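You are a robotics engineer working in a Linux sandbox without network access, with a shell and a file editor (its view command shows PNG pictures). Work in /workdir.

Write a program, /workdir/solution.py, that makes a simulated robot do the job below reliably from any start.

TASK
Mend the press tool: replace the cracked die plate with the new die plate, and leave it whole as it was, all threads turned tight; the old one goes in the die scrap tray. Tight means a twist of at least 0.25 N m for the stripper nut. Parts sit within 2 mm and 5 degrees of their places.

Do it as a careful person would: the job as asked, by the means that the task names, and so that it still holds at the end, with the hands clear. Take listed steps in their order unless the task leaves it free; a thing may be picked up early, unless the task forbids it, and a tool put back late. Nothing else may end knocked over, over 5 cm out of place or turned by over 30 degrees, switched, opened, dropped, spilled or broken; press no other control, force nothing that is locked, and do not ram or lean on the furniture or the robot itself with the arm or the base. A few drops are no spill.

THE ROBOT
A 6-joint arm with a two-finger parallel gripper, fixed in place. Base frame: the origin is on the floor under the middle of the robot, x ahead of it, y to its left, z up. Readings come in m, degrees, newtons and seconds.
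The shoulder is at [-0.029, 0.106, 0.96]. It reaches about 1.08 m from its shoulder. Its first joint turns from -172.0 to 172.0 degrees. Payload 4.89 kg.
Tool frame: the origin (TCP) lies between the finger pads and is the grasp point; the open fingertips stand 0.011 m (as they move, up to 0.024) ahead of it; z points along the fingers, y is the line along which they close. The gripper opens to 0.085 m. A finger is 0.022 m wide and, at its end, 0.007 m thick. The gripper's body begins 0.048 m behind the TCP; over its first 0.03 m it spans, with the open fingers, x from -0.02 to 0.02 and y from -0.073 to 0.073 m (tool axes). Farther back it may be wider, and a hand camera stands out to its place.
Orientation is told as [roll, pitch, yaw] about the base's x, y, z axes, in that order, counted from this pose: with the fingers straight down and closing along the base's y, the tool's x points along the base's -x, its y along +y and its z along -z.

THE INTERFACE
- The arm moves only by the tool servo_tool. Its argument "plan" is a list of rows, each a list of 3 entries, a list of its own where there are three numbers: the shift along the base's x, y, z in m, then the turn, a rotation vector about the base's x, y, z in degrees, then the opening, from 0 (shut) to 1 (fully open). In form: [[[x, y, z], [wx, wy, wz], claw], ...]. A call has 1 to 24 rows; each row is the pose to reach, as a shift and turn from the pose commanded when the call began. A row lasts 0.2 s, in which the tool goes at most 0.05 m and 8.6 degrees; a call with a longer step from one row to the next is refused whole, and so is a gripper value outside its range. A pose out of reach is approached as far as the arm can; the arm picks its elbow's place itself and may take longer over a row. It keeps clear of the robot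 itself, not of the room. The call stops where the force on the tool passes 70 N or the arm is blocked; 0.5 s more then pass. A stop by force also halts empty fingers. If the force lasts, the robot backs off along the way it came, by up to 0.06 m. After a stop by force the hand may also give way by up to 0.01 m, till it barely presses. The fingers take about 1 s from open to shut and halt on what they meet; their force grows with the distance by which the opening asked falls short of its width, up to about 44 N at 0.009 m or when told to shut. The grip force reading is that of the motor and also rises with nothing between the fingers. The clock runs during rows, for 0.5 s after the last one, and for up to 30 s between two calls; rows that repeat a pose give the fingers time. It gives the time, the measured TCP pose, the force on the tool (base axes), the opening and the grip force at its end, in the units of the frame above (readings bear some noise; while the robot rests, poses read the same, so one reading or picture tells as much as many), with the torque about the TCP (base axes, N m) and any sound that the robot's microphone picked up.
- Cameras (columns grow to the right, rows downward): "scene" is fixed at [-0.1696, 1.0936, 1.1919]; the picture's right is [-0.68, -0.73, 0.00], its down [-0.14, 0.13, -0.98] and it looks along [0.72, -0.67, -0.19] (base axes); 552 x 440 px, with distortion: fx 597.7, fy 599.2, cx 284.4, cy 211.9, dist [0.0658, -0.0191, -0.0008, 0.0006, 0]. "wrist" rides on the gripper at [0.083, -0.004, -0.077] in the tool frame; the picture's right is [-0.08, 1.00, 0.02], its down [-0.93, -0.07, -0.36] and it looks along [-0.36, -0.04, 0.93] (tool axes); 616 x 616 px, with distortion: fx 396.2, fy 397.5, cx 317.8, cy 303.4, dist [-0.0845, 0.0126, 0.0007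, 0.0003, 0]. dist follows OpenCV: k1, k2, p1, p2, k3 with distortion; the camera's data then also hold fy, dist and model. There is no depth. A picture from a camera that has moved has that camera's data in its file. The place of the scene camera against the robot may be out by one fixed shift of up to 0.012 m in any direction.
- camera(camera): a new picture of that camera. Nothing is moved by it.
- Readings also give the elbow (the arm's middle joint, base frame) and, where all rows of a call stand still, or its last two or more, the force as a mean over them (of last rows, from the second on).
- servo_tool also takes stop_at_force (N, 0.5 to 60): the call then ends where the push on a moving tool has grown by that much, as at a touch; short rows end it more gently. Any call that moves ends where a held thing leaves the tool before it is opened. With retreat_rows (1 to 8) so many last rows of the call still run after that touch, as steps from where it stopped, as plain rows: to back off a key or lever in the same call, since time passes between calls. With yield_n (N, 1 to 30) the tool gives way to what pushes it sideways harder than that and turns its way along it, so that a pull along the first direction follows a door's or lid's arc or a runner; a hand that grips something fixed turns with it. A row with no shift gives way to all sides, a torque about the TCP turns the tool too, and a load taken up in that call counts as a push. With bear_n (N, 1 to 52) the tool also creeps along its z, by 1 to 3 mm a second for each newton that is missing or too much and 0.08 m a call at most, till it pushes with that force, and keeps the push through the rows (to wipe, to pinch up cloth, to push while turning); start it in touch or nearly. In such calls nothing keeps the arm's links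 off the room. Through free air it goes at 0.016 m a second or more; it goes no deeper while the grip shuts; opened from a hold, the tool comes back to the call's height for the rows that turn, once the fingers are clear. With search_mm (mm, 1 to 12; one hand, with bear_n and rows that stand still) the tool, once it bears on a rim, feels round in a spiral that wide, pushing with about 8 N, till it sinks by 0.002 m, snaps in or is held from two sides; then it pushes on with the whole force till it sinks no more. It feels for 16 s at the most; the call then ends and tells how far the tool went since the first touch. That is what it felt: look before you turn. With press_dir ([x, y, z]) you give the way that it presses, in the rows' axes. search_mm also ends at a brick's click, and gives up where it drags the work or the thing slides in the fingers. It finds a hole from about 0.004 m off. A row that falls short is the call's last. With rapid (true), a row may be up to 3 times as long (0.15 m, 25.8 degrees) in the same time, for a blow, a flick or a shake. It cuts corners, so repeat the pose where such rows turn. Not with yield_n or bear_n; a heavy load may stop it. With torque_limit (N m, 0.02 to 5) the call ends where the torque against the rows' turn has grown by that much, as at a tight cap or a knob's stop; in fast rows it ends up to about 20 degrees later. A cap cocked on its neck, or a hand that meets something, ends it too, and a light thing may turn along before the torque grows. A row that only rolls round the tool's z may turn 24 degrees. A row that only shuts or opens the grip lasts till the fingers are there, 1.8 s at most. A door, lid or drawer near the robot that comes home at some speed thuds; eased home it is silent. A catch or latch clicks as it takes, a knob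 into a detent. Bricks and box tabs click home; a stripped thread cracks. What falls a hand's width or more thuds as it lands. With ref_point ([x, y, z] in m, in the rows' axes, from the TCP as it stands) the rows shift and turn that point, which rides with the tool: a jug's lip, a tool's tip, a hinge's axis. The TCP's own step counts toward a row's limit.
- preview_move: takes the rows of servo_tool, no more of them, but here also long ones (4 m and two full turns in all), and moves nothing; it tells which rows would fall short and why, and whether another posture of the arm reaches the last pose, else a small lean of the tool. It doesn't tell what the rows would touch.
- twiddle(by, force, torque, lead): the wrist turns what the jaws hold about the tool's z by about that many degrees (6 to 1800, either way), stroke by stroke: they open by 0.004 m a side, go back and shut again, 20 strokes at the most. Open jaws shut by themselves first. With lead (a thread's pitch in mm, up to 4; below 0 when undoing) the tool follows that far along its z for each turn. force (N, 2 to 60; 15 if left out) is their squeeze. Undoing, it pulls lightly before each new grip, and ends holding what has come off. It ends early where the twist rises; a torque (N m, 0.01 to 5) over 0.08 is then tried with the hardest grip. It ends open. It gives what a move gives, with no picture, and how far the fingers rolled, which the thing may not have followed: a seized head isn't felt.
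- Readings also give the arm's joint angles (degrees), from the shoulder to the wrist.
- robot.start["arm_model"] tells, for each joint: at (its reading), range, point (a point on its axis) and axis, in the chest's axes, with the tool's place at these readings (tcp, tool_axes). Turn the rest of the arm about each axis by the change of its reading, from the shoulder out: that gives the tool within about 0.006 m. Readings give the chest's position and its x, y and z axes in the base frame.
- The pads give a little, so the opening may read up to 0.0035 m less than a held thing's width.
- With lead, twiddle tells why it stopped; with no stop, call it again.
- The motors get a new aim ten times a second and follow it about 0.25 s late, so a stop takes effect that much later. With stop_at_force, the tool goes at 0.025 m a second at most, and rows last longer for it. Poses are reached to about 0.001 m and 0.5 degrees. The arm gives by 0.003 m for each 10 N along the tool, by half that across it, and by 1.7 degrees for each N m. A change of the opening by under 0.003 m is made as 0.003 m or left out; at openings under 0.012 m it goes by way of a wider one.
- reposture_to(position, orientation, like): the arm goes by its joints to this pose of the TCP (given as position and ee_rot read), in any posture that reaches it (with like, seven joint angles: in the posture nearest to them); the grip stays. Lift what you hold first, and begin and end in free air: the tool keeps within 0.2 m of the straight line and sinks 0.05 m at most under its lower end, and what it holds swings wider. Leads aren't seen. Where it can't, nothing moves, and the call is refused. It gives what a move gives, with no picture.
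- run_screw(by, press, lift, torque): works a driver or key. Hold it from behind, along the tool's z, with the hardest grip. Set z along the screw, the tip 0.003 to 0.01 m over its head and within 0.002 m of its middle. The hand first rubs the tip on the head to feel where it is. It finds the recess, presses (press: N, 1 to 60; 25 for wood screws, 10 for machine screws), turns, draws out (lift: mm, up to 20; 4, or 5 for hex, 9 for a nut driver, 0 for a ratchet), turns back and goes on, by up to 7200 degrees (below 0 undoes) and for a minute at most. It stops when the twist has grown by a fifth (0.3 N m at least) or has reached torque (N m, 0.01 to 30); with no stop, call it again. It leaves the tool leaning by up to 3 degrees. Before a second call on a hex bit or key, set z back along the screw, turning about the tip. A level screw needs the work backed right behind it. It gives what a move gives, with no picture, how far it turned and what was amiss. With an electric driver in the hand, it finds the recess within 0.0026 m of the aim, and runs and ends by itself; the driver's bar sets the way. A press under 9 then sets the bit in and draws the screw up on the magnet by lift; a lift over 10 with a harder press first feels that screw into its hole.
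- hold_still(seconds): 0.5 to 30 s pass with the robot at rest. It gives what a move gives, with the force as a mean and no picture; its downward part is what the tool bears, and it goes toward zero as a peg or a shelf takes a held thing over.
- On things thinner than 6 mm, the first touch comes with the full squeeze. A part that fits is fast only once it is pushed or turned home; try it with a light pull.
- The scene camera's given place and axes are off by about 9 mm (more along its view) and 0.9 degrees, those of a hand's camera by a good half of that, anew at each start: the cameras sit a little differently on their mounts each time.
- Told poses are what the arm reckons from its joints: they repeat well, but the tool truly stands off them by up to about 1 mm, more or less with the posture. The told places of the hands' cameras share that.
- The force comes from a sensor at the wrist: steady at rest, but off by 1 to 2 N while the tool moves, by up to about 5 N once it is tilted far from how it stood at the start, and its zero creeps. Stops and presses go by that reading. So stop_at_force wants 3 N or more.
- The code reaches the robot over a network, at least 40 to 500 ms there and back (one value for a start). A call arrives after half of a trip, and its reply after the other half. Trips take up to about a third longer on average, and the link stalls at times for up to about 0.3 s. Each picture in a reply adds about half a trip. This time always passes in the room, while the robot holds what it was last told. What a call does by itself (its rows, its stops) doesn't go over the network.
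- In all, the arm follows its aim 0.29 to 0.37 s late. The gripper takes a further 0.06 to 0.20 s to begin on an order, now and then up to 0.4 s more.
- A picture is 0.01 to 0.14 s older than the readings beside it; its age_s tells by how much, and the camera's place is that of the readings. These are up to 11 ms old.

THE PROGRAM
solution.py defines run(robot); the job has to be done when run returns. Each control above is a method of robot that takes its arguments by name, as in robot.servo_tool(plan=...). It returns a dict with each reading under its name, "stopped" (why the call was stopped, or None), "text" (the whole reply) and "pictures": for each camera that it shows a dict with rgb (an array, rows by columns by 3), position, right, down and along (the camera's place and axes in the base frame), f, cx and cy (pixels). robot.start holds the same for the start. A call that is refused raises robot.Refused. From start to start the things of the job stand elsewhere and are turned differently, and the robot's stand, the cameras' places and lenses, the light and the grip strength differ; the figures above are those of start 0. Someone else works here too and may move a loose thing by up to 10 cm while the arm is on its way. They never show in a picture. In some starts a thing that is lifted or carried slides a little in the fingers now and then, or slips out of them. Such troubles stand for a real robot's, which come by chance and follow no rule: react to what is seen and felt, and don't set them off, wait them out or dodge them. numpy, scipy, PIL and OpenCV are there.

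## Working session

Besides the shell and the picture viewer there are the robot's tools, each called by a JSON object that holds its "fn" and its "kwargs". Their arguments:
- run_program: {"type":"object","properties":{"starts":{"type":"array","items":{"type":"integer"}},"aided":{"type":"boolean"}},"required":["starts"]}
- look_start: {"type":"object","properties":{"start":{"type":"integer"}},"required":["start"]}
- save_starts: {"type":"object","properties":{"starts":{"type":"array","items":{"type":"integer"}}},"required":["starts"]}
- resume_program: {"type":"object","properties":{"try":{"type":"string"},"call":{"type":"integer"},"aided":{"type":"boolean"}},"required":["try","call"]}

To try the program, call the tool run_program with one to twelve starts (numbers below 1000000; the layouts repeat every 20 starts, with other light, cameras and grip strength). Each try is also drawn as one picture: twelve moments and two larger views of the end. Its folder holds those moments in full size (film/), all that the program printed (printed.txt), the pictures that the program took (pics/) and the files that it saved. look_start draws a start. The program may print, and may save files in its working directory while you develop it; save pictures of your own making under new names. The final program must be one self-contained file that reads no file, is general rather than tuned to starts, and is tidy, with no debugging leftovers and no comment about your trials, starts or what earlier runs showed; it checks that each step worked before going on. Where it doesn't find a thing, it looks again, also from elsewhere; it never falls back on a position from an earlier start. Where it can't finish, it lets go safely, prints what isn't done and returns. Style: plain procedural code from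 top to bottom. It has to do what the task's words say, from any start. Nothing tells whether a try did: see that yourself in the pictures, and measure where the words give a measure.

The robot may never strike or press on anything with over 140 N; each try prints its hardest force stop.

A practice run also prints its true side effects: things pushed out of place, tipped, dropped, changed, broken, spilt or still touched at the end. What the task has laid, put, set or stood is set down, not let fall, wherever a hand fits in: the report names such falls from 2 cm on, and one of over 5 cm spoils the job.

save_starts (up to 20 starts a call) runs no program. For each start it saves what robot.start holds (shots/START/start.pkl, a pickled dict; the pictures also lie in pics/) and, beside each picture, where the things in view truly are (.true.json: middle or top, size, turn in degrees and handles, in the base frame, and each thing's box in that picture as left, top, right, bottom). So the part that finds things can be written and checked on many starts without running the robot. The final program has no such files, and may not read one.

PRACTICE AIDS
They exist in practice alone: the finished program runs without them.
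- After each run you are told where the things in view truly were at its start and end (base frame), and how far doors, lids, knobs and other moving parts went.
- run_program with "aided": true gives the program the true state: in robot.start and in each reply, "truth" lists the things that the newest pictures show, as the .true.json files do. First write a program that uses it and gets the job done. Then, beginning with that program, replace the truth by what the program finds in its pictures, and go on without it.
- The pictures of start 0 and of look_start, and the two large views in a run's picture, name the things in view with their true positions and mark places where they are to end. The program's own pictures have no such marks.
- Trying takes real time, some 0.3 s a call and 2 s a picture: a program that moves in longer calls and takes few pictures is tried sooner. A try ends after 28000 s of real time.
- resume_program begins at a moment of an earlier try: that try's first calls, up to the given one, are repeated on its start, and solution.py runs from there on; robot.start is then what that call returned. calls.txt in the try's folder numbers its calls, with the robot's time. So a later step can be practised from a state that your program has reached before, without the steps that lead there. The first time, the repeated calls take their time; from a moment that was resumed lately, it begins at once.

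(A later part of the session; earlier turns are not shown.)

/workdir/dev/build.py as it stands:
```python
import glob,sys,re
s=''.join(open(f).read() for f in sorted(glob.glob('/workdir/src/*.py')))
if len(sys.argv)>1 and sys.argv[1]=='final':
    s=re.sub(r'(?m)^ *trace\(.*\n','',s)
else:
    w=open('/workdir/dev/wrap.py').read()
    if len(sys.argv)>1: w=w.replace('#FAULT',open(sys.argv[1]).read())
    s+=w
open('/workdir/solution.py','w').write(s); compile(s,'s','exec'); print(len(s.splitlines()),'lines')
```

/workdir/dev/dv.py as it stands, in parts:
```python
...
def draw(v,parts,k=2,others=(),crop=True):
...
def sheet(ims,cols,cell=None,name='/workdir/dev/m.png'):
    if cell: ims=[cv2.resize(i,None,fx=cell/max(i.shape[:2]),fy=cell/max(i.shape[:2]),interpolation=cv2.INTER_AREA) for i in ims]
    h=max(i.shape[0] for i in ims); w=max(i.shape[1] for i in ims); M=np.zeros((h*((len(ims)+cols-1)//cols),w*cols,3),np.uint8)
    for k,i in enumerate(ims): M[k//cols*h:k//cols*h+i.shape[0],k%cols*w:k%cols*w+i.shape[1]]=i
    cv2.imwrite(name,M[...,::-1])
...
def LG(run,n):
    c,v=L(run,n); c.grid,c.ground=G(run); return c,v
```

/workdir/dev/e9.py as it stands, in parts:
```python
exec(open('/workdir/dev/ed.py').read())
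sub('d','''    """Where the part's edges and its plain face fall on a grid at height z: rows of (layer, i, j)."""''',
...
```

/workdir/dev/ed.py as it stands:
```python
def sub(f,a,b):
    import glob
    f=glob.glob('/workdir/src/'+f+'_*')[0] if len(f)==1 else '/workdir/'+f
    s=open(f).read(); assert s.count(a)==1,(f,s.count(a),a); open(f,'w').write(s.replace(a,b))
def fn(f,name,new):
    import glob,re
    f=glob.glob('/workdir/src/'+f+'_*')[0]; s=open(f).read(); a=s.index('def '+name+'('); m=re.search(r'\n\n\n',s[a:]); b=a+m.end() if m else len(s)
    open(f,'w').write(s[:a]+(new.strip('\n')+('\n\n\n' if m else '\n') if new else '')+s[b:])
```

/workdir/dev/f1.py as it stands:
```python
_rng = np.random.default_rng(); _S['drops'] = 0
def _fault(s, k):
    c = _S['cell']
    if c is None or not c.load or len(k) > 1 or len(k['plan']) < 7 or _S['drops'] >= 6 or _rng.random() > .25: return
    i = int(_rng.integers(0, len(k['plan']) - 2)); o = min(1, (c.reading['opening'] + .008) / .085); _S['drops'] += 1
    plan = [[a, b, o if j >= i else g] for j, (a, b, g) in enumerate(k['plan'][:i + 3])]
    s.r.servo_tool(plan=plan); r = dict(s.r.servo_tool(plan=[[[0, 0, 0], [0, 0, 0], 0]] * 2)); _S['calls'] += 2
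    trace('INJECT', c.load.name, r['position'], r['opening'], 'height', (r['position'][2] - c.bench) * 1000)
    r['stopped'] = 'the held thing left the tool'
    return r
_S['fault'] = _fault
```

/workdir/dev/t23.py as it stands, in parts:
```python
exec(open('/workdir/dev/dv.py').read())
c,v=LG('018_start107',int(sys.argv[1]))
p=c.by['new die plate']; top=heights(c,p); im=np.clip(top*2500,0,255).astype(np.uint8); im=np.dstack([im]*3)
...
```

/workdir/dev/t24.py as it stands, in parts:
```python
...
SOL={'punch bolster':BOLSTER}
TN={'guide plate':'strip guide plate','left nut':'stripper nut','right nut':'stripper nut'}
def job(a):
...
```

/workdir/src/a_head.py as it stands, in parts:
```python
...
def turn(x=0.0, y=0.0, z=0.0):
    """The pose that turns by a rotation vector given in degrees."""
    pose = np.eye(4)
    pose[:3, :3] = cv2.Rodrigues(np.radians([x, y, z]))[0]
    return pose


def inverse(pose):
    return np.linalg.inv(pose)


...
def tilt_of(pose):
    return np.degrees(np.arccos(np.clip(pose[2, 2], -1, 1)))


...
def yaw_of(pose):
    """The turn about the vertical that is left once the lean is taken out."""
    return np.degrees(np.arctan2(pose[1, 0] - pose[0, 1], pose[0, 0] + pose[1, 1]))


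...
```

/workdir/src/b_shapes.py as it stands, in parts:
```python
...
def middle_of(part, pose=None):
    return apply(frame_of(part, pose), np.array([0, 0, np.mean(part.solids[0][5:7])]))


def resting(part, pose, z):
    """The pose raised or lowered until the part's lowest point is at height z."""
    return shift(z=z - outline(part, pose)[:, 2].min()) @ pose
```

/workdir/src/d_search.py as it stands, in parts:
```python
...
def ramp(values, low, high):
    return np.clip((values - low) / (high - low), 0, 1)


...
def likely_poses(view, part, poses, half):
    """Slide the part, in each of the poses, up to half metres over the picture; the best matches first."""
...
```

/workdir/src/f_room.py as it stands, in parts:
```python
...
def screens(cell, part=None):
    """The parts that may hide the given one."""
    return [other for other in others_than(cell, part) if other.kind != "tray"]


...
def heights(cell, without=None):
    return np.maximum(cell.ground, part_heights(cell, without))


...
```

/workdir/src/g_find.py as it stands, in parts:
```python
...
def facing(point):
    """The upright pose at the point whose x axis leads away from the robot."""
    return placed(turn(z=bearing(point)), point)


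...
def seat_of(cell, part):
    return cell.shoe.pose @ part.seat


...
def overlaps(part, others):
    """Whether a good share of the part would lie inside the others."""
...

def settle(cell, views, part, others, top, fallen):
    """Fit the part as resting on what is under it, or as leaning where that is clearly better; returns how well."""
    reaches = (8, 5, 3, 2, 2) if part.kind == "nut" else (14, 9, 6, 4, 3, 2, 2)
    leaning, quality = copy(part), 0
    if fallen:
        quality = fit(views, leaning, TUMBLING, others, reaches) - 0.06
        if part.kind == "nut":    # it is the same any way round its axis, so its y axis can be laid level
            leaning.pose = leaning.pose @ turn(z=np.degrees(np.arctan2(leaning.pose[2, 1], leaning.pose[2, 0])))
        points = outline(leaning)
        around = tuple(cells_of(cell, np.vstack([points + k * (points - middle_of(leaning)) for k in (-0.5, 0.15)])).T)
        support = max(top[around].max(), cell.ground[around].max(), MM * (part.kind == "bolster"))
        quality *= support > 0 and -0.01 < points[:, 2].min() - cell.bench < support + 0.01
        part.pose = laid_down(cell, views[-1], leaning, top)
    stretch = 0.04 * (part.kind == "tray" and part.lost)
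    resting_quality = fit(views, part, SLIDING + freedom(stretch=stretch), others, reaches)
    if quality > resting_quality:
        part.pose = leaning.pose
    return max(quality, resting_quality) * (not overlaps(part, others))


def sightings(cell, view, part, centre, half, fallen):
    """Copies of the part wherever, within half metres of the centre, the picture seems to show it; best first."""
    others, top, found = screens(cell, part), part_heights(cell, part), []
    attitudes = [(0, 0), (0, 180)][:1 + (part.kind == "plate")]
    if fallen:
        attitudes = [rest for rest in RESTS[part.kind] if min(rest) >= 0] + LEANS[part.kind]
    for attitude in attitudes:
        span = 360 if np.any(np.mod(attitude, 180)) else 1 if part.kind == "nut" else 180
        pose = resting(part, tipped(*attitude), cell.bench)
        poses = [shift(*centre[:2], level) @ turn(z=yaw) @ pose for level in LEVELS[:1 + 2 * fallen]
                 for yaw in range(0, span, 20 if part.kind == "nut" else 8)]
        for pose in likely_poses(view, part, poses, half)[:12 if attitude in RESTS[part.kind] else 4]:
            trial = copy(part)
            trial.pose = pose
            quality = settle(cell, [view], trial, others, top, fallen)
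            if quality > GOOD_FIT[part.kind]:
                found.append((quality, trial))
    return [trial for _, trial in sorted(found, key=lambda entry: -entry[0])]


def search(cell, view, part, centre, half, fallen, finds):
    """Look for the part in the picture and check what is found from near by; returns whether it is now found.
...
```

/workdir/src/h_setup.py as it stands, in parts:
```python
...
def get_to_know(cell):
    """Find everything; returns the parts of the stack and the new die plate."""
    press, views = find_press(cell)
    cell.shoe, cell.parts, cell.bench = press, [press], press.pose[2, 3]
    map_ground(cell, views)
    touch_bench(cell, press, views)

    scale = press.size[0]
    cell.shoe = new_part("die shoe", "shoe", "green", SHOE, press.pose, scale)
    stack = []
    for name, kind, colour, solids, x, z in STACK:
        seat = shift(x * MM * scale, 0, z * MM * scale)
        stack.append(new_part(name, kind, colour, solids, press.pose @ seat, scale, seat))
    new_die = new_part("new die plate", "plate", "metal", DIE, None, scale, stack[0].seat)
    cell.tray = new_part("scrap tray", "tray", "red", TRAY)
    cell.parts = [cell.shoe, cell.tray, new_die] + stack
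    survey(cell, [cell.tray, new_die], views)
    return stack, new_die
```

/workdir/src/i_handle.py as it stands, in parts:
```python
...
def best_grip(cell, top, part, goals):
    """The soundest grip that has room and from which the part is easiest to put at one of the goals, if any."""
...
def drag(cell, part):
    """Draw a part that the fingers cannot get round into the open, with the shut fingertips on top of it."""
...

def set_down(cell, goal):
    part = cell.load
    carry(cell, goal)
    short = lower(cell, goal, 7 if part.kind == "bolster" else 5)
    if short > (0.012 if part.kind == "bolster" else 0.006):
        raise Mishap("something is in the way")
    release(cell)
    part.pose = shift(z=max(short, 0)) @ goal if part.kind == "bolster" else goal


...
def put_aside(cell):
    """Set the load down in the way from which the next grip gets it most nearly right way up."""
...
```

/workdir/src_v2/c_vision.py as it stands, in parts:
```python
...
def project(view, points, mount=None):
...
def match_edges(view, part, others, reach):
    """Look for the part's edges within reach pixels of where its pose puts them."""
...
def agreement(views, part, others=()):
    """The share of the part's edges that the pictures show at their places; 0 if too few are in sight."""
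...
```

View /workdir/dev/m.png

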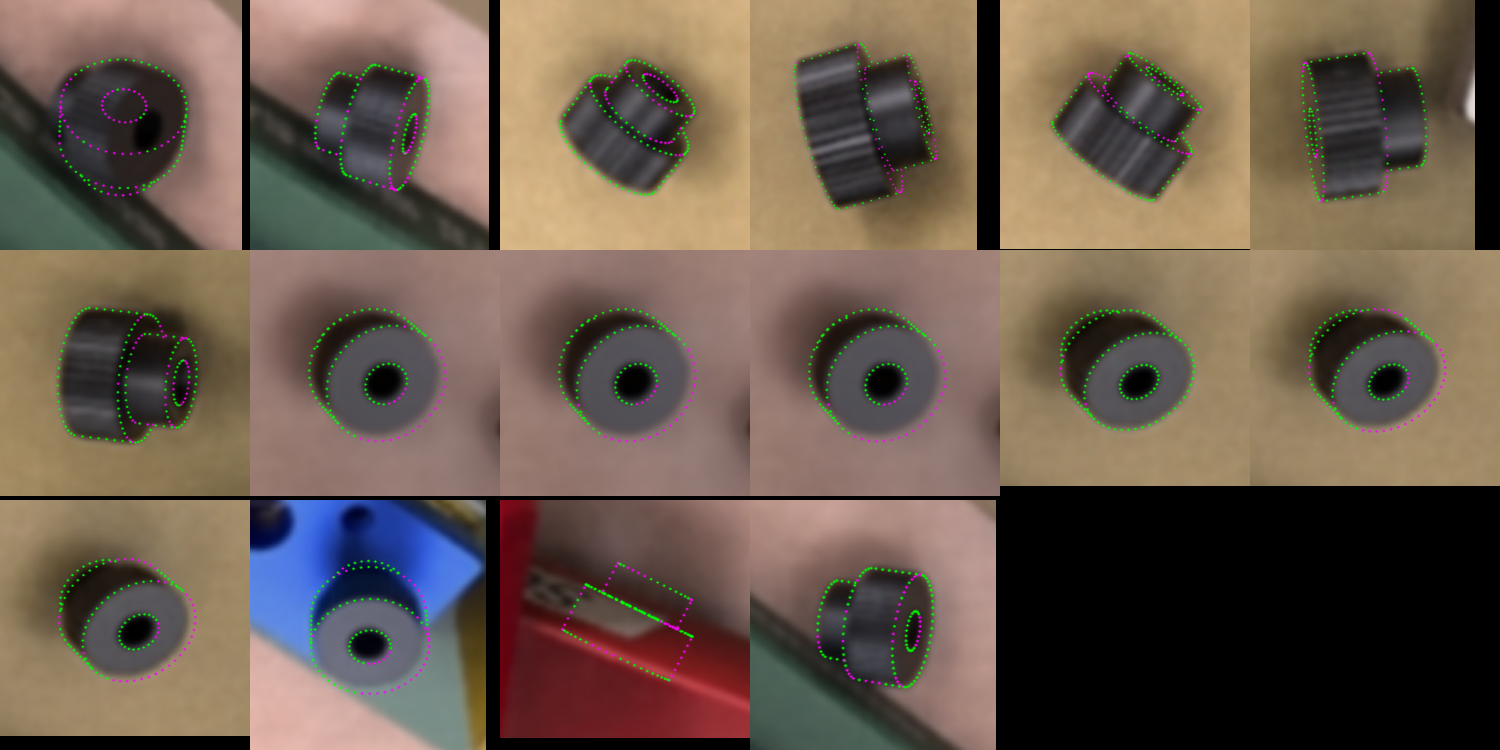

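```bash
cd /workdir && cat > dev/e10.py <<'E'
exec(open('/workdir/dev/ed.py').read())
sub('g','''        for pose in likely_poses(view, part, poses, half)[:12 if attitude in RESTS[part.kind] else 4]:''',
'''        count = (12 if attitude in RESTS[part.kind] else 4) * (3 if part.kind == "nut" else 1)
        for pose in likely_poses(view, part, poses, half)[:count]:''')
sub('g','''def settle(''','''def is_twin(view, part, others):
    """Whether a nut would lie on the line of sight to the other one, and so is only a likeness of that."""
    return any(np.linalg.norm(project(view, middle_of(other)) - project(view, middle_of(part))) < 14
               for other in others if other.kind == part.kind == "nut")


def settle(''')
sub('g','* (not overlaps(part, others))','* (not overlaps(part, others) and not is_twin(views[-1], part, others))')
E
python dev/e10.py; OMP_NUM_THREADS=1 python dev/t24.py '018_*' nut;  OMP_NUM_THREADS=1 timeout 400 python dev/t24.py '018_start109' bolster
```

```text
018_start103 29 right nut 90 0.16 [1] [1] [0.73] 4
018_start103 31 right nut 90 0.26 [3] [3] [0.73] 5
018_start103 34 right nut 90 0.2 [2] [2] [0.73] 4
018_start103 36 right nut 90 0.2 [6] [6] [0.67] 4
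018_start103 51 right nut 90 0.26 [1] [1] [0.76] 5
018_start103 53 right nut 90 0.2 [2] [2] [0.74] 5
018_start103 54 right nut 90 0.2 [] [] [] 4
018_start106 37 left nut 90 0.2 [] [] [] 5
018_start111 94 right nut 65 0.26 [1] [1] [0.75] 6
018_start111 100 right nut 65 0.2 [] [] [] 5
018_start111 112 right nut 65 0.26 [1] [1] [0.75] 5
61 first 50 found 58 near 58 t 4.950819672131147
018_start109 28 punch bolster 113 0.25 [] [] [] 14
32 first 31 found 31 near 31 t 10.59375
```

```bash
cd /workdir && cat > dev/t25.py <<'E'
exec(open('/workdir/dev/dv.py').read())
ims=[]
for run,n,name in (('018_start103',29,'right nut'),('018_start103',31,'right nut'),('018_start103',36,'right nut'),('018_start103',53,'right nut'),('018_start111',94,'right nut')):
    c,v=LG(run,n); p=c.by[name]; p.lost=True; h=v.hand[2,3]-c.bench; mid=v.hand[:3,3]+.22*h*facing(v.hand[:3,3])[:3,0]
    for s in sightings(c,v,p,mid,.8*h,True)[:1]:
        print(run,middle_of(s)*1000,tilt_of(s.pose),agreement([v],s,screens(c,p))); ims.append(draw(v,[s],5,screens(c,p)))
sheet(ims,6,200)
E
python dev/t25.py
```

```text
018_start103 [1023.98   82.89  793.9 ] 46.76139733912132 0.7778254334998768
018_start103 [1011.43   78.98  808.47] 52.91042342801282 0.865676367844583
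018_start103 [1036.11   80.01  786.22] 56.579873020475155 0.8466666666666667
018_start103 [831.08 123.84 784.99] 65.00000000000064 0.8036480054609292
018_start111 [544.07 526.76 804.87] 64.99999999999947 0.7528232640022255
```

View /workdir/dev/m.png

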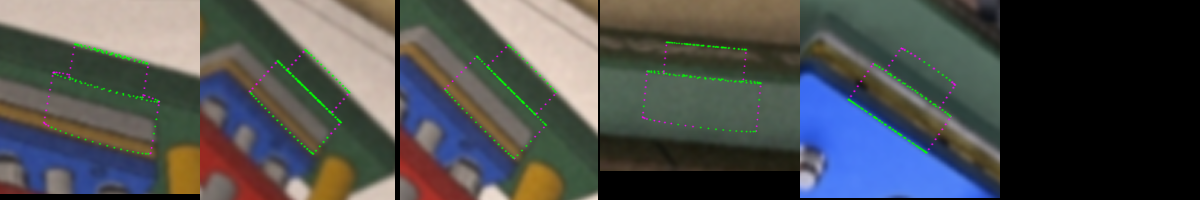

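```bash
cd /workdir && cat > dev/e11.py <<'E'
exec(open('/workdir/dev/ed.py').read())
fn('c','agreement','''
def agreement(views, part, others=()):
    """The share of the part's edges that the pictures show at their places; 0 if too few are in sight.

    Parallel lines alone do not make a part: the edges that run across the others have to be there too.
    """
    matches = [m for m in (match_edges(view, part, others, 2.5) for view in views) if m]
    if not matches or max(m.share for m in matches) < (0.18 if part.kind in ("shoe", "tray") else 0.45):
        return 0.0
    shares = []
    for m in matches:
        shown = m.trust * ramp(np.abs(m.offset), 2.2, 1.0)
        across = (m.normals @ np.linalg.eigh(m.normals.T @ m.normals)[1][:, 0]) ** 2
        shares.append(min(shown.mean(), np.average(shown, weights=across + 0.01) + 0.3))
    return float(np.average(shares, weights=[len(m.points) for m in matches]))
''')
E
python dev/e11.py; OMP_NUM_THREADS=1 python dev/t24.py '018_*' nut; python dev/lint.py | grep -v unused
cat > dev/t26.py <<'E'
exec(open('/workdir/dev/dv.py').read())
def set_down(c,g): print('   set_down',g[:3,3]*1000,round(yaw_of(g)),round(tilt_of(g)),'hand tilt',round(tilt_of(g@inverse(c.load.hold)))); c.load.pose=g; c.load=None
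for run,n,name in (('017_start42',74,'left nut'),('018_start108',144,'punch bolster'),('018_start109',22,'punch bolster'),('018_start107',88,'new die plate'),('018_start107',86,'guide plate')):
    c,v=LG(run,n); p=c.by[name]; c.by['punch bolster'].solids=BOLSTER; p.blocked=[]; p.lost=False; print(run,name)
    if name=='guide plate': p.pose=resting(p,p.pose@turn(y=180),c.bench)
    for k in range(4):
        t=time.process_time(); g=best_grip(c,heights(c,p),p,[seat_of(c,p)])
        if not g: print('  none'); break
        print('  grip',round(g.cost,1),'hand',round(tilt_of(g.hand)),'hold',round(tilt_of(g.hold)),g.hold[:3,3]*1000,g.rough,round(time.process_time()-t,1))
        if tilt_of(g.hold)<10: break
        p.hold=g.hold
        if p.kind=='nut': p.hold = p.hold @ turn(z=np.degrees(np.arctan2(-p.hold[1, 0], p.hold[1, 1])))
        c.load=p; c.reading['opening']=g.width; put_aside(c); print('   t',round(time.process_time()-t,1))
E
python dev/t26.py
```

```text
018_start103 54 right nut 90 0.2 [] [] [] 5
018_start106 37 left nut 90 0.2 [] [] [] 5
018_start111 100 right nut 65 0.2 [] [] [] 6
61 first 58 found 58 near 58 t 5.39344262295082
017_start42 left nut
  grip 16.1 hand 60 hold 120 [ -3.33   0.   -13.94] False 0.1
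   set_down [ 784.11 -140.24  750.67] 53 90 hand tilt 30
   t 1.6
  grip 9.2 hand 60 hold 30 [-10.9    0.   -39.74] False 0.1
   set_down [ 792.09 -129.51  738.3 ] -7 0 hand tilt 30
   t 0.1
  grip 0.8 hand 0 hold 0 [  0.     0.   -30.74] False 0.1
018_start108 punch bolster
  grip 14.8 hand 23 hold 90 [-33.12  -0.   -16.  ] False 0.0
   set_down [536.95 260.03 755.65] -73 63 hand tilt 27
   t 1.2
  grip 6.0 hand 48 hold 15 [ -9.5   -0.   -51.44] False 0.0
   set_down [602.54  54.23 767.04] -16 0 hand tilt 15
   t 0.1
  grip 0.8 hand 0 hold 0 [  0.     0.   -18.97] False 0.1
018_start109 punch bolster
  grip 14.3 hand 38 hold 75 [ 39.96  -0.   -28.21] False 0.0
   set_down [364.56 732.74 751.98] -10 63 hand tilt 12
   t 1.0
  grip 5.9 hand 48 hold 15 [ 10.16   0.   -53.91] False 0.0
   set_down [637.87 317.74 764.79] 28 0 hand tilt 15
   t 0.1
  grip 0.7 hand 0 hold 0 [  0.    0.  -19.3] False 0.1
018_start107 new die plate
  grip 0.9 hand 1 hold 0 [ -0.    -0.   -21.01] False 0.1
018_start107 guide plate
  grip 17.9 hand 45 hold 135 [  6.06   0.   -27.75] False 0.1
   set_down [ 698.99 -340.5   783.24] 88 90 hand tilt 45
   t 1.4
  grip 5.4 hand 60 hold 30 [ -6.86  -0.   -24.49] False 0.1
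   set_down [ 698.86 -344.64  733.8 ] 118 0 hand tilt 30
   t 0.1
  grip 0.9 hand 0 hold 0 [ -0.   -0.  -21.9] False 0.1
```

```bash
cd /workdir && rm -rf src_v3 && cp -r src src_v3 && python dev/build.py dev/f1.py && cat > dev/sm.sh <<'E'
for d in /workdir/runs/$1*; do echo -n "== $(basename $d): "; grep "INJECT\|MISHAP\|search.*True 0.*\|drag\|best_grip.*\(True\|NONE\)\|done" $d/log.txt | grep -v "slipped\|(False" | sed -E 's/^\[[0-9]+\|[0-9]+\] //; s/INJECT (.*) \[.*height (.*)\..*/DROP \1 h\2/; s/search v[0-9]+ .* True (\S+) .* (t\S+) .*/\1\2/; s/bring =* done.*/./; s/best_grip.*True.*/rough/; s/best_grip.*NONE.*/none/; s/drag.*/drag/; s/MISHAP \w+ \w+ (plate )?/!/' | tr '\n' ' ' | sed 's/\. \. /../g'; echo; done
E
```

```text
1681 lines
```

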